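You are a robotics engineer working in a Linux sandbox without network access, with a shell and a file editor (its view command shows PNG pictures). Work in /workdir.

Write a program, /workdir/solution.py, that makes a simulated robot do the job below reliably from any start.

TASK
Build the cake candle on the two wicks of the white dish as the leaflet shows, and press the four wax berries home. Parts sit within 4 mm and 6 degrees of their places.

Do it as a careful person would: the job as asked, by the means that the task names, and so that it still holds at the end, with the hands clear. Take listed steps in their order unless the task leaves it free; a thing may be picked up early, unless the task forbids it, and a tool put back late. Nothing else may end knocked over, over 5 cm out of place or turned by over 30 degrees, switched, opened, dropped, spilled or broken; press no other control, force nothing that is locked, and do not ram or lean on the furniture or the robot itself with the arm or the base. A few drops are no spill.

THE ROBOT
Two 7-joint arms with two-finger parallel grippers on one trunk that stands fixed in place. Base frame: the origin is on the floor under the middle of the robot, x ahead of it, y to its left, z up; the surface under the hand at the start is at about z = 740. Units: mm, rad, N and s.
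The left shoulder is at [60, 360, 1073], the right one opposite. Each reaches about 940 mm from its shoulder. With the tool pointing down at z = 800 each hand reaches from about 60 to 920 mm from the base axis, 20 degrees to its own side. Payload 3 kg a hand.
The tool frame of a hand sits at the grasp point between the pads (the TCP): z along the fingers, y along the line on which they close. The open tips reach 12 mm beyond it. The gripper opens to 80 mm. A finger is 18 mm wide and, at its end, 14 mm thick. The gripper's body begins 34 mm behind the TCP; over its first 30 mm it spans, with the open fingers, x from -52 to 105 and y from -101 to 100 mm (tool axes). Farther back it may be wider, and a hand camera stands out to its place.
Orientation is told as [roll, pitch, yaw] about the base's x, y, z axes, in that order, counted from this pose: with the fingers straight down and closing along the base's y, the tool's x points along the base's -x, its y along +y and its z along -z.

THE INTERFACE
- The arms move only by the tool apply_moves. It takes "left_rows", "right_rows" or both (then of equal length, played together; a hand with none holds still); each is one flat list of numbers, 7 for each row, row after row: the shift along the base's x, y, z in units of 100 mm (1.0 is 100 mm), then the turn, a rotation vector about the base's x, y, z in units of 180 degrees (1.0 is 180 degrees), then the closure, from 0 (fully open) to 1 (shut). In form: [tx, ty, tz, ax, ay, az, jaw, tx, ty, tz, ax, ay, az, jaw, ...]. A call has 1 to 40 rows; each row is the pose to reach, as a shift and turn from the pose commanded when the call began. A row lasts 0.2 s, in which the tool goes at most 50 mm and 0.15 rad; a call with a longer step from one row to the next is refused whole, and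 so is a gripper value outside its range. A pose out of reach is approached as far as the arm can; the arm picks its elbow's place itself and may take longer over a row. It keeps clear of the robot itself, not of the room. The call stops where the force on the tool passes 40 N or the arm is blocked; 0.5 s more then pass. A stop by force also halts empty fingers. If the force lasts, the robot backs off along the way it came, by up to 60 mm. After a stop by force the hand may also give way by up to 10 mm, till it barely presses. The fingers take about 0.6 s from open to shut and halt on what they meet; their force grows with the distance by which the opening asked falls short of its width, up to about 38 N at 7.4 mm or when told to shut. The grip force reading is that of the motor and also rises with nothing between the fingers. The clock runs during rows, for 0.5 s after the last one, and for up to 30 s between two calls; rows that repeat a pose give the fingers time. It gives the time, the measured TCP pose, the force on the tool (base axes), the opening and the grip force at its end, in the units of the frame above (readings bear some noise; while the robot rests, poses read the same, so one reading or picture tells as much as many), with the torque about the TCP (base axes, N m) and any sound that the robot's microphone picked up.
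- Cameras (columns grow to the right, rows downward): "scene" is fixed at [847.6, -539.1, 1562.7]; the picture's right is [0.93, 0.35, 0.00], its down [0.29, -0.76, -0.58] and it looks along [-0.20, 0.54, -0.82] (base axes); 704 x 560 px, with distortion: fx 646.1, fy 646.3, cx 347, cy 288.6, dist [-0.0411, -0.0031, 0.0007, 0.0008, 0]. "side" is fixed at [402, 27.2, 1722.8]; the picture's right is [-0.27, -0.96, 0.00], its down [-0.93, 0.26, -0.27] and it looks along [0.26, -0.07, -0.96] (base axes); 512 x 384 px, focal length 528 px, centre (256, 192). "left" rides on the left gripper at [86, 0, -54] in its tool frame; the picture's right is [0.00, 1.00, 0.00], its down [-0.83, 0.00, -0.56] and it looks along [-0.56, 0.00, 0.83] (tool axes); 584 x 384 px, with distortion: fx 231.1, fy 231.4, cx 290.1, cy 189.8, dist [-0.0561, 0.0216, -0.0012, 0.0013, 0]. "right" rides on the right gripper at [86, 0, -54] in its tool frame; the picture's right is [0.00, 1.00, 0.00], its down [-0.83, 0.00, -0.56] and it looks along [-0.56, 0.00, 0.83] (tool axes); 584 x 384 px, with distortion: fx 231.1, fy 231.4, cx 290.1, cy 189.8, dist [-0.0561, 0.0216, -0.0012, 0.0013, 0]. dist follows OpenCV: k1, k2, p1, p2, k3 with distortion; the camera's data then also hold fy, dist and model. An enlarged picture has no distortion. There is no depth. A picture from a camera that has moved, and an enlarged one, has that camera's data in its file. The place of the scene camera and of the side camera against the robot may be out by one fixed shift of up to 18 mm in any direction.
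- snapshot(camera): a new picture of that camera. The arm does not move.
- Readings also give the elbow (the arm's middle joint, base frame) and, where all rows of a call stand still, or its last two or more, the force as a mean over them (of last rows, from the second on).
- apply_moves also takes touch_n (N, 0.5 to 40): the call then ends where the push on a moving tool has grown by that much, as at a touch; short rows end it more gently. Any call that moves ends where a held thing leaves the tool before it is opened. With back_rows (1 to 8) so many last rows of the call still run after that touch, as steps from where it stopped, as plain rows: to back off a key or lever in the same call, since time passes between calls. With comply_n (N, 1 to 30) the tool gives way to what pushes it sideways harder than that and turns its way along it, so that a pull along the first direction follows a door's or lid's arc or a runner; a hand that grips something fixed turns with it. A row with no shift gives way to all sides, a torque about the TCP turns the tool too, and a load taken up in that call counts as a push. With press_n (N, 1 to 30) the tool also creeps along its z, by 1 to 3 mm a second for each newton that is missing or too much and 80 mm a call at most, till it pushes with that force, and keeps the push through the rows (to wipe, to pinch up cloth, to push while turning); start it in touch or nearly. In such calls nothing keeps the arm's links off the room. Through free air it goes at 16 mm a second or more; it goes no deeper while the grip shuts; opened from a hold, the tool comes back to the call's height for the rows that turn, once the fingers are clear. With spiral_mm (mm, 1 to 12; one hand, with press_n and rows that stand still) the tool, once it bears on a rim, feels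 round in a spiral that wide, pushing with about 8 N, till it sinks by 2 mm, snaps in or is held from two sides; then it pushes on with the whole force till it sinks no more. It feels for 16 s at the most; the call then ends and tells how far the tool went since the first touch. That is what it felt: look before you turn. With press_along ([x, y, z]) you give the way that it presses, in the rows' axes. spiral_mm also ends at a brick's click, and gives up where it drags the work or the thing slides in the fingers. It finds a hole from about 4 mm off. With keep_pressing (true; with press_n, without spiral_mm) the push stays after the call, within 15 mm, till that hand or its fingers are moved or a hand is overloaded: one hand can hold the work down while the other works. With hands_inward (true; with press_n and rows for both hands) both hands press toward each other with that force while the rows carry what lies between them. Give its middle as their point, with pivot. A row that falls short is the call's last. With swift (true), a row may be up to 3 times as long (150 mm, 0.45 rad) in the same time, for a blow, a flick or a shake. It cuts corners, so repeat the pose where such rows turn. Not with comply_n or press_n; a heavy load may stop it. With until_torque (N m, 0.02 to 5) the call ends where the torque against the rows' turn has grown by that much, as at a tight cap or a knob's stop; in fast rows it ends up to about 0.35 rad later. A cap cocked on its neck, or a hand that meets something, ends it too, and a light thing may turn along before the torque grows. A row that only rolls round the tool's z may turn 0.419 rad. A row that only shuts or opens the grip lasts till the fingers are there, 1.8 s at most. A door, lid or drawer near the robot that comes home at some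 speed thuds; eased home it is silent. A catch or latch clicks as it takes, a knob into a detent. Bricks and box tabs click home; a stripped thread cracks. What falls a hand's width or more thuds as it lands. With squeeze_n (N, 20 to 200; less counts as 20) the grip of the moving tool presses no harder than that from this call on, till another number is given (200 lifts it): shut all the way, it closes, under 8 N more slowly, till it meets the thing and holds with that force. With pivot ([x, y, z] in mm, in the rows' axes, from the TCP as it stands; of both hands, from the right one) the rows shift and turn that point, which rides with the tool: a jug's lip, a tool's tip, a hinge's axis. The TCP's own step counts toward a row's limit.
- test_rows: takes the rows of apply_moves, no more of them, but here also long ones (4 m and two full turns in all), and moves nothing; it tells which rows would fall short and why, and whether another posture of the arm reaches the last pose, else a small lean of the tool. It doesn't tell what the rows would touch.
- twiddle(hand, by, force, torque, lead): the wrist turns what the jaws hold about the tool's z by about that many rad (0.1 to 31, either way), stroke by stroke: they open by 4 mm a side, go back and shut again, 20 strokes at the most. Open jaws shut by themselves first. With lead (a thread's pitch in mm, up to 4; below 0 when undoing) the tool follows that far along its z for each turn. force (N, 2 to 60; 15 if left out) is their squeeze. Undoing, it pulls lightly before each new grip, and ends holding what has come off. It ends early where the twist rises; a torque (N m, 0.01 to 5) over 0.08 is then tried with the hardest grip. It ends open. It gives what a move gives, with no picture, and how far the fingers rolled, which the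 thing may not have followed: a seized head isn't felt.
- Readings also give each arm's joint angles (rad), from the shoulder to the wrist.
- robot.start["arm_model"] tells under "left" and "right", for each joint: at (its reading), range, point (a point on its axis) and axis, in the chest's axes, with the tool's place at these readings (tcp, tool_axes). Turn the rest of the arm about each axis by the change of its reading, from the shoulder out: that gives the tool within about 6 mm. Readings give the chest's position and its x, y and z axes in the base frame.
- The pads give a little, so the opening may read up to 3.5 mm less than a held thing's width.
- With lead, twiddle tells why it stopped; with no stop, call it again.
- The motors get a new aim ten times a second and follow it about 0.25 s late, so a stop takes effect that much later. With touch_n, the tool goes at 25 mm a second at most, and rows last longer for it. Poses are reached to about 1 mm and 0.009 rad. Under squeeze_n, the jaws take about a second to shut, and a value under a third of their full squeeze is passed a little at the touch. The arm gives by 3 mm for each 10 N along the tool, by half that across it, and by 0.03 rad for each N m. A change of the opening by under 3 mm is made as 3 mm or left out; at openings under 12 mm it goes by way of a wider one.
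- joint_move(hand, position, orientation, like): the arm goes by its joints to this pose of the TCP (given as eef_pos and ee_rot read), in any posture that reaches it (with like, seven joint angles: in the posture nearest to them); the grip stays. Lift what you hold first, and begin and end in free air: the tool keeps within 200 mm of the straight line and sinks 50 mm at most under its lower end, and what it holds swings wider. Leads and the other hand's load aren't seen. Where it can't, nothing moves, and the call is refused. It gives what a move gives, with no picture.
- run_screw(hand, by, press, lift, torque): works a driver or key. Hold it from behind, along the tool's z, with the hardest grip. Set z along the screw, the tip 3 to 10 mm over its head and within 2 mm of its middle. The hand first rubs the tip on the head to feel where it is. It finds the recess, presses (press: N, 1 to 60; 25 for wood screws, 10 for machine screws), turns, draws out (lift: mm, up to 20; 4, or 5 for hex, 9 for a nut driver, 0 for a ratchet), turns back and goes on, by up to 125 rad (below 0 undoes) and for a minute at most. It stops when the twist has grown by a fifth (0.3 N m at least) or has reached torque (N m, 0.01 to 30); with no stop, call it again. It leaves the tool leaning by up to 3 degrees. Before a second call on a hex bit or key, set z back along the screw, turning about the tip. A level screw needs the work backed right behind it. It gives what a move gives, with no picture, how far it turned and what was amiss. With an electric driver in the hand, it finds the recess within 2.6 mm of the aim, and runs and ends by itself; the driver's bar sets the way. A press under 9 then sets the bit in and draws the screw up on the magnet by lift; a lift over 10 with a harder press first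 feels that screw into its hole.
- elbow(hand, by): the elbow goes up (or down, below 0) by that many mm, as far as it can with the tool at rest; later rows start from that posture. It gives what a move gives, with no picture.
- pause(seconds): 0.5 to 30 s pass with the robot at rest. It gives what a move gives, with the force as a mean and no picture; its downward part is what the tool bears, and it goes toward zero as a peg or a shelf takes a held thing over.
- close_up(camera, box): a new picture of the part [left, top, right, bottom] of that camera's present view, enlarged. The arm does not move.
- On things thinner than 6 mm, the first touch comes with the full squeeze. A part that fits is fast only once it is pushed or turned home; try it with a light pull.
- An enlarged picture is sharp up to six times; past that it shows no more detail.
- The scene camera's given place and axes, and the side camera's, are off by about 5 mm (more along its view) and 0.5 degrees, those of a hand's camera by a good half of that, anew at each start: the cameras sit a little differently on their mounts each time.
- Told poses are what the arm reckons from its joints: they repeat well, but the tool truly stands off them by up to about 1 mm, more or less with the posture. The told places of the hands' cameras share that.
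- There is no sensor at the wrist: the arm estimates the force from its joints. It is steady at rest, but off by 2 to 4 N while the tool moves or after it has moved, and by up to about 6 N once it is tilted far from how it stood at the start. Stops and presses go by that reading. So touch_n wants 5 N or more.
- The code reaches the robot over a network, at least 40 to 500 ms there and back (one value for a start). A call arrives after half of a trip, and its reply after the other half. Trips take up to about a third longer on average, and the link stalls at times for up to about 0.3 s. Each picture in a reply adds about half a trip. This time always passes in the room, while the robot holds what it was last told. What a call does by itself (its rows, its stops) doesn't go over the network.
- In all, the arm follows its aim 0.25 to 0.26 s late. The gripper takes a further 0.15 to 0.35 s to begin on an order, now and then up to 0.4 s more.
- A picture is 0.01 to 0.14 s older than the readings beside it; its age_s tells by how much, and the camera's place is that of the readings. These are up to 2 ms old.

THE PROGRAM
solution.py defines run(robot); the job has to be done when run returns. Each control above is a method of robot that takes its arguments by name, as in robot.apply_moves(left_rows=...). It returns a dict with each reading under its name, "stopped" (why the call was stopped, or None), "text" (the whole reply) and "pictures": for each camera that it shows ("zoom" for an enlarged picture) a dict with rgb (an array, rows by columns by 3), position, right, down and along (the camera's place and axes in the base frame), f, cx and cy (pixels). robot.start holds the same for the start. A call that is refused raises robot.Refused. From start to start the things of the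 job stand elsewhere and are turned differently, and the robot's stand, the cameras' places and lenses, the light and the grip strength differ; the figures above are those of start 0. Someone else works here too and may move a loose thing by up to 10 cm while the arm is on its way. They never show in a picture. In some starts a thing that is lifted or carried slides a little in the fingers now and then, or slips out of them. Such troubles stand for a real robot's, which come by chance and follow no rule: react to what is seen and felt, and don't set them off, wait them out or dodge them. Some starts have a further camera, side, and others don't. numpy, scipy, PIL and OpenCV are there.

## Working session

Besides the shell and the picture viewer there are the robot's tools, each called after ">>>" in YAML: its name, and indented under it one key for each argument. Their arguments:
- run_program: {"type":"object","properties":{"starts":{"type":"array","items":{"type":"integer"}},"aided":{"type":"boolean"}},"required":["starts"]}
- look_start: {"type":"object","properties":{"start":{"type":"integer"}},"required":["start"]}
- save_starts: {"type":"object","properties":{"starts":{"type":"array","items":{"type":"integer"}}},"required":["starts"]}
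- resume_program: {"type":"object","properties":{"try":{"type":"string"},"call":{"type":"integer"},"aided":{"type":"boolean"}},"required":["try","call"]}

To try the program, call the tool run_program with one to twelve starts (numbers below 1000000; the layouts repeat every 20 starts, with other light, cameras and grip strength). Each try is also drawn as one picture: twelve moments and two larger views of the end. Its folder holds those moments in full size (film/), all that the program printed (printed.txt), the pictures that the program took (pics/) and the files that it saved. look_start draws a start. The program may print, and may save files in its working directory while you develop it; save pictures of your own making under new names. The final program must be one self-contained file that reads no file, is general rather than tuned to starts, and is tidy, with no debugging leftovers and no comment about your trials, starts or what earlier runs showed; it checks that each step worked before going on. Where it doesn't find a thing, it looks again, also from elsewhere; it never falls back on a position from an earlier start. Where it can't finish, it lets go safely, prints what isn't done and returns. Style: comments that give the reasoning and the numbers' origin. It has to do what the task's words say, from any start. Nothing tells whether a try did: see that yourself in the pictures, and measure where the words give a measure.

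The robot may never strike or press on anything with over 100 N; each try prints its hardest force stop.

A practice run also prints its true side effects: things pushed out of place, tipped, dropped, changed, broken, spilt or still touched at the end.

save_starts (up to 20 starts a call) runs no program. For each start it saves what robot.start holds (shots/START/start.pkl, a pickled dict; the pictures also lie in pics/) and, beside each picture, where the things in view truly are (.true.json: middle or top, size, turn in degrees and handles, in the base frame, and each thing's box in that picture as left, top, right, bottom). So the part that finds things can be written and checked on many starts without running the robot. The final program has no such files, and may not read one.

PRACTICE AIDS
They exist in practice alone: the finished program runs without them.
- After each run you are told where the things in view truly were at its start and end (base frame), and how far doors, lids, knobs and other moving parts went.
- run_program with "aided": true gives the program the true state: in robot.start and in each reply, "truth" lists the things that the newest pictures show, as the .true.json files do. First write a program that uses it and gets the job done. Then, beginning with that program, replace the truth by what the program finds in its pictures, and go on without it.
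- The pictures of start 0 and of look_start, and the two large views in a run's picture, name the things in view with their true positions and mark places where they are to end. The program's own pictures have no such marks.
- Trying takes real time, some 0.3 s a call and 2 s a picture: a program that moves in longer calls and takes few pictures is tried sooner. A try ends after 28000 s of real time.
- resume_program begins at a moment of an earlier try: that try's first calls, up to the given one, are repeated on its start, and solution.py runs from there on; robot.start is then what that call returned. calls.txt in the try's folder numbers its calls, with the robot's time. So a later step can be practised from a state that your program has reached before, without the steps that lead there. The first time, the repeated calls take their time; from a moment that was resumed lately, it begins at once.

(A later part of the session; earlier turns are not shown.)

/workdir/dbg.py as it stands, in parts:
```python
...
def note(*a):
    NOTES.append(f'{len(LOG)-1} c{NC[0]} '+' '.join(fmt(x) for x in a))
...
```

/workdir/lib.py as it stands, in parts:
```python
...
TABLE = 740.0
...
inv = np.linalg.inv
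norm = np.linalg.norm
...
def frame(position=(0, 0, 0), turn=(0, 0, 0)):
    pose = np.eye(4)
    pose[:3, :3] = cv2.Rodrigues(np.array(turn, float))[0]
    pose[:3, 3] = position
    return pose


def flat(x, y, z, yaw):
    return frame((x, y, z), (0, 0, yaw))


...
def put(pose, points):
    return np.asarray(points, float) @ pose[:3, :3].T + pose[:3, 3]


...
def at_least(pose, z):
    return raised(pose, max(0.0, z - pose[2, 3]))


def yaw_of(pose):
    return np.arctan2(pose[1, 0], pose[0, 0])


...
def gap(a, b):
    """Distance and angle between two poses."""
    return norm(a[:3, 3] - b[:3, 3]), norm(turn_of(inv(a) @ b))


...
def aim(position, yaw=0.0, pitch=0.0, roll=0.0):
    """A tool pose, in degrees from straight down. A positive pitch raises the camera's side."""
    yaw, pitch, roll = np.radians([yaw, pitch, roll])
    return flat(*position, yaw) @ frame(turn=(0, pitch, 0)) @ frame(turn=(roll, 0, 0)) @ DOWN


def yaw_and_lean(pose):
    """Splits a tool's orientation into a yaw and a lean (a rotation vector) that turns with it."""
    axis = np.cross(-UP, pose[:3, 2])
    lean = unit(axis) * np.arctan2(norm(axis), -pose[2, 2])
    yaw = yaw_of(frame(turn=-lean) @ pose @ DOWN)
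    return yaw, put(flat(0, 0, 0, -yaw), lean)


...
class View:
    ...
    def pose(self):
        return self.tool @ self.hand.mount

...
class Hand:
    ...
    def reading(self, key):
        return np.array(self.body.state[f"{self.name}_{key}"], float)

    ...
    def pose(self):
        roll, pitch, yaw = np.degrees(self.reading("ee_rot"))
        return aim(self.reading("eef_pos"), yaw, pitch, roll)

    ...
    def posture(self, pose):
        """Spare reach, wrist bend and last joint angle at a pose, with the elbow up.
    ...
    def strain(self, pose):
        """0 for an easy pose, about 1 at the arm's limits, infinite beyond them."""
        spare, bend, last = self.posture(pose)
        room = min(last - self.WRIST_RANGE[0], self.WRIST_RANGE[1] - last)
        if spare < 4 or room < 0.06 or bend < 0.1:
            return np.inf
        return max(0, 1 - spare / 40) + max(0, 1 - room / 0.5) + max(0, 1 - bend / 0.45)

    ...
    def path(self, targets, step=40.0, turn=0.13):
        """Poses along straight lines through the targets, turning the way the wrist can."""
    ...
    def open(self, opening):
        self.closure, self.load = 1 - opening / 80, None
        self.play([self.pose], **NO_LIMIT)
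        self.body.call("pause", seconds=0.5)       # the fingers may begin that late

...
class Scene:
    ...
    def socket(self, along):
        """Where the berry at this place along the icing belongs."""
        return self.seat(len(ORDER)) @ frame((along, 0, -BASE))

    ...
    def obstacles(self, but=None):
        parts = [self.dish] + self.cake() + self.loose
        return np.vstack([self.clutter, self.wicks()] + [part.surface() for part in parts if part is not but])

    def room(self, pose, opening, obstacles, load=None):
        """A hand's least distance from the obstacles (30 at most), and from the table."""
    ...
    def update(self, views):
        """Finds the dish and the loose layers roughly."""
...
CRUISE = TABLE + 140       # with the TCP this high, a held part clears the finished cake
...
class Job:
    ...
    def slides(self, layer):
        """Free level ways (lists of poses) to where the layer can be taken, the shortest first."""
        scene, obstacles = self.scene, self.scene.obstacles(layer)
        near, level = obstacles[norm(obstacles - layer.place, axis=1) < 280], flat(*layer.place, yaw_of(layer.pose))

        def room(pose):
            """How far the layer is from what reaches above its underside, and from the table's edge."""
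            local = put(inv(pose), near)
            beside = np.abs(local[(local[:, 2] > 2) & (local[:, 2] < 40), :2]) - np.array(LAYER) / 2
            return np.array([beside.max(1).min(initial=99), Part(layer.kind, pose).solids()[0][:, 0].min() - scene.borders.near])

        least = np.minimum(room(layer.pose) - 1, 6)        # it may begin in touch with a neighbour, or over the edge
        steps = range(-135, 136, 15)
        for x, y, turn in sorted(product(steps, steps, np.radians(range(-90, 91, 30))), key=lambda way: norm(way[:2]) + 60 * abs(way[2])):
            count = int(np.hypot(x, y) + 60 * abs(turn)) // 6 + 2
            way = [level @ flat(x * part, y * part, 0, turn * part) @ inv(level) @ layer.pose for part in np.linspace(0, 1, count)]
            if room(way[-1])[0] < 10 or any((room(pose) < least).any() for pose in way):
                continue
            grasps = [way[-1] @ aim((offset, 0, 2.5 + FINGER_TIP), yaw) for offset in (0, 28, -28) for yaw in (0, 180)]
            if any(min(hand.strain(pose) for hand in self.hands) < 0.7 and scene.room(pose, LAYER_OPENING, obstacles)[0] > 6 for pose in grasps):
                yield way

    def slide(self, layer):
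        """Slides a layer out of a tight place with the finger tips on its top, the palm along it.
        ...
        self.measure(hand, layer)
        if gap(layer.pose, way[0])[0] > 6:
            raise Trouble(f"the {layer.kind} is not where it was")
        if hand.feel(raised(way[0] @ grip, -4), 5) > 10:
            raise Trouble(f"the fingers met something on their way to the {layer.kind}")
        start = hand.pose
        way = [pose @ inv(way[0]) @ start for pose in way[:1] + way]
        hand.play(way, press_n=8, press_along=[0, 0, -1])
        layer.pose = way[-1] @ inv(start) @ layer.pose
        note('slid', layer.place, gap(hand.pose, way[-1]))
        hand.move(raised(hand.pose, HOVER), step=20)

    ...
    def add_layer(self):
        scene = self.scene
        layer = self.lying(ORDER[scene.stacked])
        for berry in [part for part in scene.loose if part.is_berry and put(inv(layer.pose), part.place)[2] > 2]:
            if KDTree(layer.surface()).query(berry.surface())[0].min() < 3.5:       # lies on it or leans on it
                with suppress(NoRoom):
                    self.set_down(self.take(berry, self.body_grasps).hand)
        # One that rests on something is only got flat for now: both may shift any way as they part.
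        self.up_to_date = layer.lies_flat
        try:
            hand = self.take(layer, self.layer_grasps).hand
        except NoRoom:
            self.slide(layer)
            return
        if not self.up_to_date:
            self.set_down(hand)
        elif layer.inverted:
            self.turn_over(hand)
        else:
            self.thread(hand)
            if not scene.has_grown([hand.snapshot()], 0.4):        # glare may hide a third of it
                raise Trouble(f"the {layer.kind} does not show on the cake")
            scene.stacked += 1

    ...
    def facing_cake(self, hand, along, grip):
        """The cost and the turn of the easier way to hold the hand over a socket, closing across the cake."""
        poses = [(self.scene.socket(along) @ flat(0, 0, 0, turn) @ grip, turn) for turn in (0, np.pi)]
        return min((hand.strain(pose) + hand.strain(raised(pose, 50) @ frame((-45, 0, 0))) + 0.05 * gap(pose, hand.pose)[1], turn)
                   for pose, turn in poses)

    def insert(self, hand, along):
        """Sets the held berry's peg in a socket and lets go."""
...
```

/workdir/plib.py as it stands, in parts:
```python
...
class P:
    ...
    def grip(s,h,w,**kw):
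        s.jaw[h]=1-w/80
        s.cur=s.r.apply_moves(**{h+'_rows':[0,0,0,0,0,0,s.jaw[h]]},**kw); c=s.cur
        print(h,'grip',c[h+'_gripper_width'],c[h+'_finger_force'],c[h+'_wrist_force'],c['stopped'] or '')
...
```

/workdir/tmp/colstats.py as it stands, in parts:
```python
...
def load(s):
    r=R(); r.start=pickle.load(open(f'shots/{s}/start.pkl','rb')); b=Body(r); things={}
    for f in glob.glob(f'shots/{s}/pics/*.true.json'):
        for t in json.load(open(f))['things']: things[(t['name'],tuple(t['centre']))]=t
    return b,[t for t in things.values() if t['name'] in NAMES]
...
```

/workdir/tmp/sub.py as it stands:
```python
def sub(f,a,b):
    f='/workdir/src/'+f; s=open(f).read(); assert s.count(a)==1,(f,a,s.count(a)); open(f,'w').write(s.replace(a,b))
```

View /workdir/tmp/s.png

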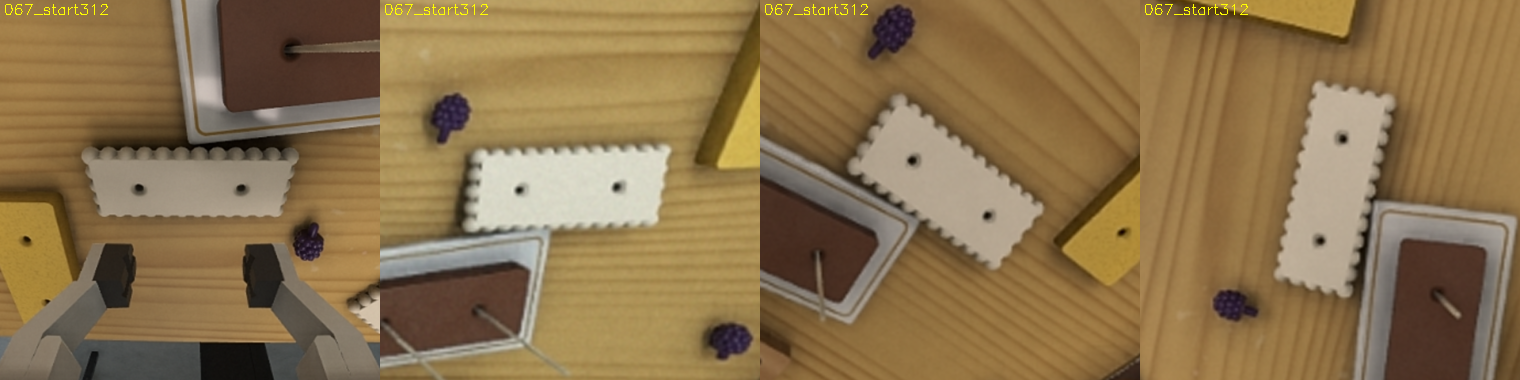

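```bash
cd /workdir; python - <<'EOF'
import sys; sys.path.insert(0,'tmp')
from sub import sub
sub('g_job.py','''        for x, y, turn in sorted(product(steps, steps, np.radians(range(-90, 91, 30))), key=lambda way: norm(way[:2]) + 60 * abs(way[2])):
''','''        for x, y, turn in sorted(product(steps, steps, np.radians(range(-90, 91, 30))), key=lambda way: norm(way[:2]) + 60 * abs(way[2]))[1:]:
''')
sub('g_job.py','''            if room(way[-1])[0] < 10 or any((room(pose) < least).any() for pose in way):
                continue
            grasps = [way[-1] @ aim(''','''            end = flat(*way[-1][:2, 3], TABLE, yaw_of(way[-1]))        # off what it leans on, it sinks flat
            if room(end)[0] < 10 or any((room(pose) < least).any() for pose in way):
                continue
            grasps = [end @ aim(''')
sub('g_job.py','''        layer.pose = way[-1] @ inv(start) @ layer.pose
        note('slid', layer.place, gap(hand.pose, way[-1]))
''','''        note('slid', put(way[-1] @ inv(start), layer.place), gap(hand.pose, way[-1]))
''')
sub('g_job.py','''        except NoRoom:
            self.slide(layer)
            return
''','''        except NoRoom:
            self.slide(layer)
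            self.up_to_date = False
            return
''')
EOF
./build.sh; cat > tmp/t_way.py <<'EOF'
import sys,pickle; sys.path.insert(0,'/workdir')
from lib import *; import lib,dbg
np.set_printoptions(precision=2,suppress=True,linewidth=170)
run=sys.argv[1]; job=pickle.load(open(f'runs/{run}/state_{sys.argv[2]}.pkl','rb')); L=pickle.load(open(f'runs/{run}/log.pkl','rb')); job.body.state.update(L[int(sys.argv[3])]['state'])
hand=[h for h in job.hands if h.load][0]; sc=job.scene; along=-13.; grip=inv(hand.load.pose)
print(hand.name,hand.pose[:3,3],np.degrees(yaw_and_lean(hand.pose)[0]),hand.reading('joint angles'),hand.posture(hand.pose))
ob=sc.obstacles()
for turn in(0,np.pi):
    t=at_least(sc.socket(along)@flat(0,0,0,turn)@grip@frame((-45,0,0)),CRUISE); print(turn,t[:3,3],np.degrees(yaw_and_lean(t)[0]),hand.strain(t),hand.posture(t),sc.room(t,hand.opening,ob,hand.load))
print(job.facing_cake(hand,along,grip))
t=at_least(sc.socket(along)@flat(0,0,0,job.facing_cake(hand,along,grip)[1])@grip@frame((-45,0,0)),CRUISE)
for p in hand.path([hand.pose,t],25): print(p[:3,3],round(np.degrees(yaw_and_lean(p)[0])),np.array(hand.posture(p)),np.array(sc.room(p,hand.opening,ob,hand.load)))
EOF
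python tmp/t_way.py 059_start141 298 51
```

```text
left [621.  -81.  884.7] -139.91629357094703 [ 0.62  0.72  0.06  1.5  -0.05  0.93 -1.75] (np.float64(93.09395405073087), np.float64(0.9238834944241965), np.float64(-1.7767249014324336))
0 [690.1  -28.51 880.  ] 93.52138450881722 inf (np.float64(66.34189095708541), np.float64(0.9886518683252321), np.float64(2.1892747495035225)) (np.float64(22.491713410720095), np.float64(117.58667882579266))
3.141592653589793 [ 695.16 -119.31  880.  ] -86.4786154911828 0.7123350302464075 (np.float64(11.506598790143698), np.float64(1.2085752089520831), np.float64(-0.8659180986278641)) (np.float64(29.338568827965982), np.float64(117.58667882579266))
(np.float64(0.7772006881783917), 3.141592653589793)
[621.  -81.  884.7] -140 [93.09  0.92 -1.78] [ 30.   122.34]
[630.27 -85.79 884.11] -133 [82.83  0.95 -1.66] [ 30.   121.75]
[639.54 -90.58 883.53] -127 [72.58  0.98 -1.55] [ 30.   121.15]
[648.81 -95.36 882.94] -120 [62.35  1.   -1.44] [ 30.   120.56]
[ 658.08 -100.15  882.35] -113 [52.14  1.03 -1.32] [ 30.   119.97]
[ 667.35 -104.94  881.76] -107 [41.95  1.07 -1.21] [ 29.23 119.37]
[ 676.62 -109.73  881.17] -100 [31.78  1.11 -1.09] [ 26.77 118.78]
[ 685.89 -114.52  880.59] -93 [21.64  1.15 -0.98] [ 27.19 118.18]
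[ 695.16 -119.31  880.  ] -86 [11.51  1.21 -0.87] [ 29.34 117.59]
```

```bash
cd /workdir; ls; cat build.sh final.sh res.sh; wc -l src/*.py; cat tmp/full.py
```

```text
__pycache__
build.sh
dbg.py
final.sh
geo.py
lib.py
pics
plib.py
res.sh
runs
shots
solution.py
src
start0
tmp
#!/bin/bash
cd /workdir; cat src/[a-z]_*.py > lib.py
#!/bin/bash
# Builds the self-contained solution.py: the sources less their note(...) lines.
cd /workdir; ./build.sh
{ grep -v -E '^\s*note\(' lib.py; printf '\n\ndef run(robot):\n    Job(robot).work()\n'; } > tmp/final.py
python -m py_compile tmp/final.py && cp tmp/final.py solution.py; grep -n 'note(' solution.py; wc -l solution.py
#!/bin/bash
# res.sh RUN CALL 'python body'
cd /workdir; ./build.sh; python - "$@" <<'PY'
import sys
s=open('tmp/resume_tpl.py').read().replace('RUN',sys.argv[1]).replace('CALL',sys.argv[2]).replace('BODY',sys.argv[3] if len(sys.argv)>3 else 'job.work()')
open('solution.py','w').write(s)
PY
   161 src/a_base.py
   121 src/b_view.py
   237 src/c_hand.py
   212 src/d_fit.py
   269 src/e_find.py
   147 src/f_scene.py
   746 src/g_job.py
  1893 total
import sys; sys.path.insert(0,'/workdir')
from lib import *
import dbg
def run(robot):
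    dbg.attach(robot); dbg.count(robot); dbg.checkpoints(); job=Job(robot)
    try: job.work()
    finally: dbg.finish()
```

```bash
cd /workdir; cat src/g_job.py
```

```text
# ---------------------------------------------------------------------------------------------
# The job
# ---------------------------------------------------------------------------------------------
CRUISE = TABLE + 140       # with the TCP this high, a held part clears the finished cake
HOVER = 50.0               # the last look at a part is taken from this far over its grasp
LAYER_OPENING = 63.0       # leaves 6.5 mm to either side; neighbours may lie close
SLIDING_OPENING = 44.0     # both tips stay on a layer's top up to 20 mm off its middle
LAYER_SQUEEZE = 30.0
LAYER_READINGS = (45, 53)
BERRY_SQUEEZE = 20.0       # the least there is; the full 38 N crush a berry
BERRY_OPENING = 30.0
BERRY_READINGS = (14, 23)
SLOT = 8.0                 # between the peg's 5.4 mm and the base's 14.4 mm
# The tool's pose on an upright berry that leaves the base 2 mm clear of the tips; a berry's pose
# on the sides of a level hand's fingers; and from where that hand's camera sees the peg level.
FROM_ABOVE = frame((0, 0, BASE + 2 + FINGER_TIP)) @ DOWN
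RESTING = axes((BASE - FINGER_HALF, 0, 2), (0, 0, 1), (-1, 0, 0))
LOOKING_ON = frame((-85, 0, 60))
UNDER = 14.0               # that much lower, its fingers pass under the peg
# A search round the aim, in two rings of six: under a light touch a hole is found from 1.2 mm off.
ASIDES = [(0, 0)] + [(radius * np.cos(angle), radius * np.sin(angle)) for radius, first in ((1.6, 0), (2.9, 30))
                     for angle in np.radians(first + np.array([0, 180, 60, 240, 120, 300]))]
ATTEMPTS = 8
# Left-hand survey poses (position, yaw, pitch) that see the table's middle from five sides.
SURVEY = (((600, 170, 1000), 0, 12), ((660, 40, 990), 35, 0), ((660, 60, 980), -75, 25),
          ((590, 250, 990), -165, 34), ((560, 330, 980), -70, 5))
# Those added when a part is missing: they look behind the cake, at the near edge and to the side.
SEARCH = (((670, 260, 970), -70, 5), ((660, -20, 970), 60, 5), ((470, 120, 960), 0, 30), ((560, 380, 970), 40, 20))


@dataclass(eq=False)
class Grasp:
    cost: float            # about 1 for each thing that is a little awkward
    hand: Hand
    pose: np.ndarray
    opening: float
    readings: tuple        # the least and the greatest opening that it may read when shut
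    square: bool = False   # it lets a berry be stood up


def meeting_places():
    """Places in the air for both hands: for each, a level pose whose x points the way that it comes.

    The best lie far from the table's edge, where a thing that slips does not roll off it.
    """
    spots = sorted(product(range(480, 661, 20), range(-120, 121, 40)), key=lambda spot: abs(spot[1]) / 2 - spot[0])
    for height, spot, swing in product((160, 190, 220), spots, np.radians([10, 0])):
        yield {name: flat(*spot, TABLE + height, (swing - np.pi / 2) * side) for name, side in zip(HANDS, (1, -1))}


class Job:
    def __init__(self, robot):
        self.body = Body(robot)
        self.hands = self.body.hands
        self.scene = Scene()
        self.calibrated = self.up_to_date = self.searching = False

    # -- Getting about --------------------------------------------------------------------------
    def is_free(self, hand, pose, obstacles, margin, opening=None):
        room = self.scene.room(pose, opening or hand.opening, obstacles, hand.load)
        return min(room) >= margin and np.isfinite(hand.strain(pose))

    def are_easy(self, poses, obstacles, opening):
        """Whether each of these hands is at ease in its pose, with room to spare."""
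        return all(hand.strain(pose) < 0.2 and self.is_free(hand, pose, obstacles, 20, opening) for hand, pose in poses)

    def travel(self, hand, target, opening=None):
        """Goes straight up, across and straight down, by the way that strains the arm least."""
        start, obstacles = hand.pose, self.scene.obstacles()
        widest = max(hand.opening, opening or 0)
        middle = (530, np.clip((start[1, 3] + target[1, 3]) / 2, -250, 250), CRUISE)

        def stops(pose):
            """Between both ends the hand may stand upright, or turn over the table's middle."""
            upright = aim(pose[:3, 3], np.degrees(yaw_and_lean(pose)[0]))
            return [], [upright], [frame(middle, turn_of(pose))], [frame(middle, turn_of(upright))]

        def effort(way):
            return 0.15 * len(way) + max(hand.strain(pose) for pose in hand.path([at_least(pose, CRUISE) for pose in way], 60, 0.2))

        ways = [[start, *first, *second, target] for first, second in product(stops(start), stops(target))]
        for way, z in product(sorted(ways, key=effort), CRUISE + np.array([0, 40, 100])):
            route = [at_least(pose, z) for pose in way]
            climb = len(hand.path(route[:1], 25))
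            if all(self.is_free(hand, pose, obstacles, 10, widest) for pose in hand.path(route, 25)[climb:]) and hand.can(*route):
                hand.move(route[0])
                hand.move(*route[1:], target, opening=opening)
                return
        raise Trouble(f"the {hand.name} hand has no free way")

    def park(self, hand):
        """Out of the other hand's way and out of its pictures."""
        target = aim((480, 420 * hand.side, 1050))
        if gap(hand.pose, target)[0] < 10:
            return
        if self.scene.dish is None or hand.pose[2, 3] > CRUISE + 90 and hand.pose[0, 3] < 680:
            hand.move(target)
        else:
            self.travel(hand, target)
        hand.untwist()

    def stereo(self, hand, point, before=()):
        """Close-ups of a berry from either side of where the hand is, as far out as there is room."""
        here, obstacles, views = hand.pose, self.scene.obstacles(), []
        for side in (-1, 1):
            # Going back as well brings the berry out from behind the fingers.
            sideways = (side * here[:3, 1] - 0.7 * here[:3, 0]) * (1, 1, 0)
            pose = here
            for _ in range(4):
                if self.is_free(hand, frame(10 * sideways) @ pose, obstacles, 5):
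                    pose = frame(10 * sideways) @ pose
            hand.move(pose)
            views.append(hand.close_up(around(point, 30), before))
        hand.move(here)
        return views

    # -- Knowing the table ----------------------------------------------------------------------
    def survey(self):
        views = []
        for hand in self.hands:
            self.park(self.body.other(hand))
            own = []
            for (x, y, z), yaw, pitch in SURVEY + SEARCH * self.searching:
                hand.move(aim((x, y * hand.side, z), yaw * hand.side, pitch), opening=80)
                own.append(hand.snapshot())
            self.park(hand)
            hand.learn_wood(own)
            views += own
        scene = self.scene
        scene.update(views)
        if not self.calibrated:
            for hand in self.hands:
                calibrate(hand, [view for view in views if view.hand is hand], [scene.dish] + scene.loose)
            self.calibrated = True
            scene.update(views)
        dish = scene.dish
        dish.pose = fit("dish", dish.pose, [view for view in views if view.shows(dish.place)], (5, 5, 0, 0, 0, 0.1), 8, scene.masking(dish, dish.pose))[0]
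        scene.add_layers(views)
        scene.add_berries(views)
        scene.add_clutter(views)

    def lying(self, kind):
        """The loose part of this kind that lies nearest to the dish."""
        parts = [part for part in self.scene.loose if part.kind == kind]
        if not parts:
            raise Missing(f"no {kind} shows")
        return min(parts, key=lambda part: norm(part.place - self.scene.dish.place))

    # -- Taking up and setting down ---------------------------------------------------------------
    def choose(self, part, grasps):
        """The index of the least awkward grasp that the arm reaches and that has room."""
        obstacles, rated = self.scene.obstacles(part), []
        for index, grasp in sorted(enumerate(grasps), key=lambda entry: entry[1].cost):
            if np.isinf(grasp.cost) or (len(rated) > 5 and grasp.cost > min(rated)[0]):
                break
            hand = grasp.hand
            distance, angle = gap(hand.pose, raised(grasp.pose, HOVER))
            cost = grasp.cost + min(distance / 60 + 2 * angle, 0.8) + 0.1 * (hand.side * grasp.pose[1, 3] < 0)
            cost += hand.strain(grasp.pose) + hand.strain(at_least(grasp.pose, CRUISE))
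            room, height = self.scene.room(grasp.pose, grasp.opening, obstacles) if np.isfinite(cost) else (0, 0)
            if room > 1.2 and height > 1.2:
                rated.append((cost + max(0, 8 - room) ** 2 / 16, index))
        for _, index in sorted(rated)[:12]:
            grasp = grasps[index]
            self.park(self.body.other(grasp.hand))
            if grasp.hand.can(at_least(grasp.pose, CRUISE), grasp.pose):
                return index
        raise NoRoom(f"there is no room to take the {part.kind}")

    def measure(self, hand, part):
        """Looks closely at a lying part from over it."""
        scene = self.scene
        if part.is_berry:
            views = self.stereo(hand, part.place, scene.seated_solids())
            point = berry_near(views, part.kind, part.place, scene.seated_solids())
            for view, other in product(views, scene.blocks + scene.cake()):
                view.before += other.solids(1) if other.hides(around(point, 8), view.eye) else []
            pose, agreement = lying_berry(views, part.kind, point, part.pose)
        else:
            view = hand.snapshot()
            pose, agreement = fit(part.kind, part.pose, [view], (8, 8, 0.3, 0, 0, 0.15), 10, scene.masking(part, part.pose))
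            part.inverted = part.kind == ORDER[-1] and is_upside_down(view, pose)
        note('measure', part.kind, pose[:3, 3], gap(pose, part.pose), np.degrees(np.arccos(pose[2, 2])), agreement)
        if agreement < 0.55:
            raise Trouble(f"the {part.kind} is not where it was")
        part.pose = pose

    def take(self, part, grasps):
        """Takes up a part by the best of grasps(part), looking again when the hand is over it."""
        options = grasps(part)
        for _ in range(4):
            index = self.choose(part, options)
            planned = options[index]
            hand = planned.hand
            self.travel(hand, raised(planned.pose, HOVER), planned.opening)
            self.measure(hand, part)
            options = grasps(part)
            grasp = options[index]
            distance, angle = gap(planned.pose, grasp.pose)
            room, height = self.scene.room(grasp.pose, grasp.opening, self.scene.obstacles(part))
            if distance < 9 and angle < 0.3 and room > 0.8 and height > -0.5 and np.isfinite(hand.strain(grasp.pose)):
                break
        else:
            raise Trouble(f"the {part.kind} keeps looking different")
        grasp.pose = raised(grasp.pose, max(0, 1.2 - height))
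        note('grasp', hand.name, grasp.cost, grasp.square, grasp.pose[:3, 3], np.degrees(yaw_and_lean(grasp.pose)[1]), self.scene.room(grasp.pose, grasp.opening, self.scene.obstacles(part)))
        # It comes down in the plane of its fingers.
        hand.move(frame((HOVER - 15) * across(UP, grasp.pose[:3, 1])) @ grasp.pose, opening=grasp.opening)
        if hand.feel(grasp.pose) > 3:
            raise Trouble(f"the fingers met something on their way round the {part.kind}")
        hand.settle(grasp.pose)
        hand.shut(BERRY_SQUEEZE if part.is_berry else LAYER_SQUEEZE)
        reading = hand.opening
        note('shut', reading, hand.reading('finger_force'))
        if not grasp.readings[0] < reading < grasp.readings[1]:
            hand.open(grasp.opening)
            raise Trouble(f"the fingers shut to {reading:.0f} mm on the {part.kind}")
        hand.load = Part(part.kind, inv(hand.pose) @ part.pose)
        self.scene.loose.remove(part)
        hand.move(raised(hand.pose, 25), step=10)
        self.check_grip(hand)
        return grasp

    def check_grip(self, hand):
        if not hand.is_holding():
            raise Trouble(f"the {hand.load.kind} slipped out of the {hand.name} hand")

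    def free_place(self, hand):
        """The hand's pose that has its load on a free part of the table."""
        load, obstacles = hand.load, self.scene.obstacles()
        # A layer is laid flat. A berry topples as it will, but has to lean for that: it can stand on its peg.
        grip = aim((0, 0, 0), 0, 35 * (abs(load.pose[2, 2]) > 0.96)) if load.is_berry else inv(load.pose)
        lowest = put(grip, np.vstack([*load.solids(), corners(hand_boxes(0)[0], 1)]))[:, 2].min()
        yaws = sorted(np.radians(np.arange(0, 360, 30)), key=lambda yaw: gap(flat(0, 0, 0, yaw) @ grip, hand.pose)[1])
        for spot, yaw in product(self.scene.free_spots(24 if load.is_berry else 34)[:200], yaws):
            pose = flat(*spot, TABLE - lowest, yaw) @ grip
            if hand.strain(pose) < 0.5 and self.scene.room(pose, hand.opening + 12, obstacles, load)[0] > 7:
                return pose
        raise Trouble(f"there is no room to lay down the {load.kind}")

    def set_down(self, hand):
        """Lays down what the hand holds, feeling its way: something may have been moved there."""
        for _ in range(3):
            pose = self.free_place(hand)
            self.travel(hand, at_least(pose, CRUISE))
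            short = hand.feel(pose)
            self.check_grip(hand)
            part = Part(hand.load.kind, hand.pose @ hand.load.pose)
            if short < 8:
                break
            self.scene.clutter = np.vstack([self.scene.clutter, part.surface() - short * UP])
        else:
            raise Trouble(f"the {part.kind} finds no bare table")
        self.scene.loose.append(part)
        hand.open(hand.opening + 12)
        hand.move(raised(hand.pose, HOVER))
        return part

    # -- The layers -------------------------------------------------------------------------------
    def release(self, hand, grip, obstacles):
        """How the hand with this grip (its pose on the layer) best lets go: cost, turn and height.

        Under the palm the wicks' ends would meet the hand before the lowest layers are down, so
        those slide the last 30 mm or less, guided by the wicks.
        """
        options = [(np.inf, 0, 0)]
        for turn in (0, np.pi):
            pose = self.scene.seat(self.scene.stacked) @ flat(0, 0, 0, turn) @ grip
            strain = hand.strain(pose) + hand.strain(at_least(pose, CRUISE))
            for lift in np.arange(0, 42 if np.isfinite(strain) else 0, 3):
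                if self.scene.room(raised(pose, lift), LAYER_OPENING, obstacles)[0] > 1.5:
                    options.append((strain + lift / 60 + 0.02 * gap(pose, hand.pose)[1], turn, lift))
                    break
        return min(options)

    def layer_grasps(self, layer):
        """Grasps across the width. The tips end 2.5 mm over the underside, which is below the cream's beads.
< truncated lines 278-491 >
...its base clear of the fingers, on the camera's side."""
        axis, grasps = berry.pose[:3, 2], []
        at_socket = {hand: self.facing_cake(hand, along, FROM_ABOVE)[0] if abs(axis[2]) < 0.7 else np.inf for hand in self.hands}
        for pitch, roll, depth, hand in product((0, 10, -10), (0, 10, -10, 20, -20), (4.5, 6, 7.5), self.hands):
            # The fingers keep 1.5 mm behind the base's plane over the 8 mm to either side of the axis.
            edge = put(berry.pose, (0, 0, BASE + 1.5 + 8 * abs(np.tan(np.radians(pitch)))))
            square = axes(edge, -axis, across(-UP, axis)) @ frame(turn=(np.radians(roll), 0, 0))
            pose = square @ frame(turn=(0, np.radians(pitch), 0)) @ frame((-FINGER_HALF, 0, -depth))
            cost = abs(pitch) / 20 + abs(roll) / 20 + (depth - 4.5) / 6 + at_socket[hand]
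            grasps.append(Grasp(cost, hand, pose, BERRY_OPENING, BERRY_READINGS, square=True))
        return grasps

    def body_grasps(self, berry):
        """Grasps round the body, to move it to where there is room; best across its axis."""
        axis, surface, grasps = berry.pose[:3, 2], berry.surface(), []
        heading = np.degrees(np.arctan2(axis[1], axis[0])) if abs(axis[2]) < 0.9 else 0
        leans = [(pitch, 0) for pitch in (0, 15, -15, 30, -30, 42, 52)] + list(product((0, 15, -15), (12, -12)))
        for yaw, (pitch, roll), depth, offset in product(range(0, 360, 10), leans, (4.5, 7, 9), (0, 4, -4)):
            pose = aim(berry.place, heading + yaw, pitch, roll) @ frame((offset, 0, -depth))
            widths = put(inv(pose), surface)[:, 1]
            pose = pose @ frame((0, (widths.max() + widths.min()) / 2, 0))
            cost = 4 + 3 * (axis @ pose[:3, 1]) ** 2 + abs(pitch) / 40 + abs(roll) / 15 + (depth - 4.5) / 4 + abs(offset) / 4
            grasps += [Grasp(cost, hand, pose, np.ptp(widths) + 9, (13, 34)) for hand in self.hands]
        return grasps

    def sight_berry(self, watcher, guess, kind, before=()):
        """The pose of a berry that the other hand bears, as the watcher's own arm reckons it."""
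        views = self.stereo(watcher, guess[:3, 3], before)
        guess = frame(berry_near(views, kind, guess[:3, 3]) - guess[:3, 3]) @ guess
        pose, agreement = fit(kind, guess, views, (3, 3, 3, 0.2, 0.2, 0), 5)
        note('sight', watcher.name, pose[:3, 3], pose[:3, 2], agreement)
        if agreement < 0.5 or pose[2, 2] < 0.93:
            raise Trouble(f"the {kind} does not stand upright")
        return pose

    def meeting_place(self, hand):
        """Where the held berry is stood up: its pose as the hand faces it, and as the other hand does."""
        helper, obstacles = self.body.other(hand), self.scene.obstacles()
        for place in meeting_places():
            mine, theirs = place[hand.name], place[helper.name]
            poses = [(hand, mine @ inv(hand.load.pose)), (hand, mine @ FROM_ABOVE), (hand, raised(mine @ FROM_ABOVE, HOVER)),
                     (helper, theirs @ LOOKING_ON @ inv(RESTING)), (helper, raised(theirs @ inv(RESTING), -UNDER)),
                     (helper, raised(theirs @ inv(RESTING) @ frame((0, 0, -60)), -UNDER))]
            if self.are_easy(poses, obstacles, 40):
                return mine, theirs
        raise Trouble("there is no room for the hands to meet")

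    def support(self, helper, hand, place):
        """Brings the helper's fingers under the base of the berry that the hand holds near this place."""
        berry = hand.load
        self.travel(helper, place @ LOOKING_ON @ inv(RESTING), BERRY_OPENING)
        self.check_grip(hand)
        seen = self.sight_berry(helper, hand.pose @ berry.pose, berry.kind, hand.finger_tips())
        note('peg', put(inv(hand.pose @ berry.pose) @ seen, (0, 0, BASE)))
        under = frame(put(seen, (0, 0, BASE - 1)) - put(place, (0, 0, BASE))) @ place @ inv(RESTING)
        # At first the slot is as wide as it can be without letting the base in.
        below = raised(under, -UNDER)
        helper.move(below @ frame((0, 0, -40)), below, step=20, opening=12.5)
        helper.settle(below)
        short = helper.feel(under, 6, 2)
        note('under', short, helper.reading('wrist_force'), helper.opening)
        if short > 4 or not hand.is_holding():
            helper.move(below, below @ frame((0, 0, -60)), step=20)
            raise Trouble(f"the {berry.kind}'s peg does not go between the fingers")
        helper.open(SLOT)
        note('slot', helper.opening, helper.reading('finger_force'))

    def stand_up(self, hand):
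        """Turns a grip across a berry into one from its tip.

        The hand holds the berry upright, and the helper's fingers come under its base with the
        peg between them. There it rests while the hand lets go and comes again from above.
        The helper never grips: the jaws meet a thing as thin as the peg with their full squeeze.
        """
        helper, berry = self.body.other(hand), hand.load
        berry.pose = axes(berry.place, (0, 0, 1), berry.pose[:3, 2])
        mine, theirs = self.meeting_place(hand)
        self.travel(hand, mine @ inv(berry.pose))
        self.support(helper, hand, theirs)
        hand.open(BERRY_OPENING + 4)
        back = hand.pose @ frame((0, 0, -40))
        hand.move(back, raised(back, HOVER), step=20)
        for _ in range(3):
            hand.move(raised(mine @ FROM_ABOVE, HOVER), step=20)
            seen = helper.pose @ RESTING
            with suppress(Trouble):        # however it looks, it is safer in the hand than left to fall
                seen = self.sight_berry(hand, seen, berry.kind)
            note('rests', put(inv(helper.pose), seen[:3, 3]))
            seen = frame(seen[:3, 3] - mine[:3, 3]) @ mine
            hand.move(raised(seen @ FROM_ABOVE, 25))
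            if hand.feel(seen @ FROM_ABOVE) < 3:
                hand.settle(seen @ FROM_ABOVE)
                break
        hand.shut(BERRY_SQUEEZE)
        note('taken', hand.opening, hand.reading('finger_force'))
        hand.load = Part(berry.kind, inv(hand.pose) @ seen)
        helper.open(20)
        helper.move(helper.pose @ frame((0, 0, -60)), step=20)
        self.check_grip(hand)

    def inspect(self, hand):
        """Measures how the peg sticks out of the hand: the other hand's camera sees it from two sides."""
        watcher, berry = self.body.other(hand), hand.load
        place = np.array([np.clip(hand.pose[0, 3], 480, 620), np.clip(hand.pose[1, 3], -120, 120), CRUISE + 5])
        # At this pitch the camera looks level; at 230 mm its fingers clear the turning palm.
        self.travel(watcher, watcher.facing(place - 20 * UP, 230, -90 * watcher.side, -56))
        views = []
        for yaw in (-40, -140):
            self.travel(hand, aim(place, yaw * hand.side))
            views.append(watcher.close_up(around(put(hand.pose @ berry.pose, (0, 0, BASE)), 25), hand.finger_tips()))
        views.append(hand.close_up(around(put(hand.pose, berry.place), 25)))
        self.check_grip(hand)
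        pose, agreement = fit(berry.kind, berry.pose, views, (3, 1, 3, 0.2, 0.2, 0), 6, holder=hand)
        note('inspect', berry.place, pose[:3, 3], pose[:3, 2], put(pose, (0, 0, PEG_END)), agreement)
        if agreement < 0.5 or pose[2, 2] > -0.9:
            raise Trouble(f"the {berry.kind} is askew in the hand")
        berry.pose = axes(pose[:3, 3], (1, 0, 0), pose[:3, 2])
        self.park(watcher)

    def look_at_socket(self, hand, along, grip):
        """A berry's place for a hand with this grip, and a close-up of it.

        That is taken from 20 degrees off the vertical, where an error in height matters little.
        """
        scene, turn = self.scene, flat(0, 0, 0, self.facing_cake(hand, along, grip)[1])
        self.travel(hand, at_least(scene.socket(along) @ turn @ grip @ frame((-45, 0, 0)), CRUISE), None if hand.load else 40)
        view = hand.snapshot()
        hidden = scene.seated_solids() + ([put(view.tool, solid) for solid in hand.load.solids(2)] if hand.load else [])
        icing, agreement = fit(ORDER[-1], scene.seat(len(ORDER) - 1), [view], (4, 4, 0.7, 0, 0, 0.05), 8, hidden)
        note('icing', put(inv(scene.seat(len(ORDER) - 1)), icing[:3, 3]), agreement)
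        if agreement < 0.4:        # glare may hide half of its outline
            raise Trouble("the cake is not where it was")
        scene.dish.pose = flat(*icing[:2, 3], scene.dish.place[2], yaw_of(icing))
        return scene.socket(along) @ turn, hand.close_up(around(put(scene.socket(along), (0, 0, BASE / 2)), 20))

    def facing_cake(self, hand, along, grip):
        """The cost and the turn of the easier way to hold the hand over a socket, closing across the cake."""
        poses = [(self.scene.socket(along) @ flat(0, 0, 0, turn) @ grip, turn) for turn in (0, np.pi)]
        return min((hand.strain(pose) + hand.strain(raised(pose, 50) @ frame((-45, 0, 0))) + 0.05 * gap(pose, hand.pose)[1], turn)
                   for pose, turn in poses)

    def insert(self, hand, along):
        """Sets the held berry's peg in a socket and lets go."""
        berry = hand.load
        for asides in (ASIDES[:1], ASIDES[:7], ASIDES):      # after a miss it may have slid in the fingers
            self.inspect(hand)
            place, view = self.look_at_socket(hand, along, inv(berry.pose))
            hole = hole_near(view, raised(place, BASE - 0.6))        # the dark begins within its chamfer
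            if hole is None:
                raise Trouble(f"the {berry.kind}'s socket does not show")
            place = place @ frame(hole)
            hand.move(at_least(place @ inv(berry.pose), CRUISE))
            for aside in asides:
                self.check_grip(hand)
                over, inside = [place @ frame((*aside, height)) @ inv(berry.pose) for height in (13, 1)]
                hand.move(over, step=10)
                hand.settle(over, 0.3)
                # The peg runs in freely but for its last 1.2 mm; beside the socket it stops at its full length.
                short = hand.feel(inside, 6, 1.5)
                note('insert', short, hand.reading('wrist_force'), hand.opening, aside, put(inv(place), put(hand.pose, berry.place)))
                self.check_grip(hand)
                if short < 3 or self.body.snapped:
                    hand.open(28)
                    return
                hand.move(raised(hand.pose, 7), step=10)
        raise Trouble(f"the {berry.kind}'s peg does not find its socket")

    def press_home(self, along, kind):
        """Presses on the standing berry's tip with the shut fingers, harder and harder till it snaps in."""
        scene = self.scene
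        grip = frame((0, 0, PROFILE[kind][-1][0] + FINGER_TIP)) @ DOWN
        hand = min(self.hands, key=lambda hand: self.facing_cake(hand, along, grip)[0] + gap(hand.pose, scene.socket(along))[0] / 1000)
        self.park(self.body.other(hand))
        place, view = self.look_at_socket(hand, along, grip)
        pose, agreement = fit(kind, raised(place, 1), [view], (2, 2, 0.5, 0, 0, 0), 5)
        note('stands', put(inv(place), pose[:3, 3]), agreement)
        if agreement < 0.5 or gap(pose, place)[0] > 7:
            scene.seated.remove((along, kind))
            raise Trouble(f"the {kind} does not stand in its socket")
        place[:2, 3] = pose[:2, 3]
        hand.shut(BERRY_SQUEEZE)
        hand.move(at_least(place @ grip, CRUISE), raised(place @ grip, 12), step=20)
        short = hand.feel(raised(place @ grip, -3), 5, 1.5)
        note('touch', short, hand.pose[:3, 3], hand.reading('wrist_force'))
        for force in range(8, 29, 2):      # the wax bears 30 N
            if self.body.snapped:
                break
            hand.play([hand.pose] * 4, press_n=force)
            note('press', force, hand.pose[:3, 3], hand.reading('wrist_force'))
        hand.move(at_least(hand.pose, CRUISE), step=15)
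        if not self.body.snapped:
            raise Trouble(f"the {kind} does not snap home")
        scene.pressed.append((along, kind))

    def add_berry(self, along, kind):
        scene = self.scene
        if (along, kind) not in scene.seated:
            berry = self.lying(kind)
            for _ in range(3):
                grasp = self.take(berry, lambda part: self.square_grasps(part, along) + self.body_grasps(part))
                if grasp.square:
                    break
                berry = self.set_down(grasp.hand)
            else:
                raise Trouble(f"the {kind} cannot be taken across its axis")
            self.stand_up(grasp.hand)
            self.body.snapped = False      # it may snap home as early as it is set in
            self.insert(grasp.hand, along)
            scene.seated.append((along, kind))
        self.press_home(along, kind)

    # -- The whole --------------------------------------------------------------------------------
    def clear_hands(self):
        """Draws both hands out of whatever they were at, lays down what they hold and parks them."""
        for hand in self.hands:
            if hand.load is not None:
                hand.shut(BERRY_SQUEEZE if hand.load.is_berry else LAYER_SQUEEZE)      # on nothing, if it has just slipped
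            if not hand.is_holding():
                hand.load = None
        for hand in sorted(self.hands, key=lambda hand: (hand.load is not None, -hand.pose[2, 3])):
            is_level = hand.pose[2, 2] > -0.4
            hand.play(hand.path([at_least(hand.pose @ frame((0, 0, -50 * is_level)), CRUISE)], 15))
            if hand.load is not None:
                self.set_down(hand)
            self.park(hand)

    def achieve(self, is_done, step):
        """Takes the step till its goal is reached, starting afresh after each trouble."""
        for _ in range(ATTEMPTS):
            try:
                if not self.up_to_date:
                    self.clear_hands()
                    self.survey()
                    self.up_to_date = True
                if not is_done():
                    step()
            except Trouble as trouble:
                print(f"Starting afresh: {trouble}.")
                note('TROUBLE', trouble)
                self.up_to_date, self.searching = False, isinstance(trouble, Missing)
            if is_done():
                return True
        return False

    def work(self):
        scene = self.scene
        if all(self.achieve(lambda: scene.stacked > level, self.add_layer) for level in range(len(ORDER))):
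            for entry in SOCKETS:
                self.achieve(lambda: entry in scene.pressed, lambda: self.add_berry(*entry))
        for _ in range(3):
            with suppress(Trouble):
                self.clear_hands()
                break
        missing = [f"the {kind} layer" for kind in ORDER[scene.stacked:]]
        missing += [f"a {kind}" for along, kind in SOCKETS if (along, kind) not in scene.pressed]
        print(f"Not done: {', '.join(missing)}." if missing else "The cake candle is built and its berries are home.")
```

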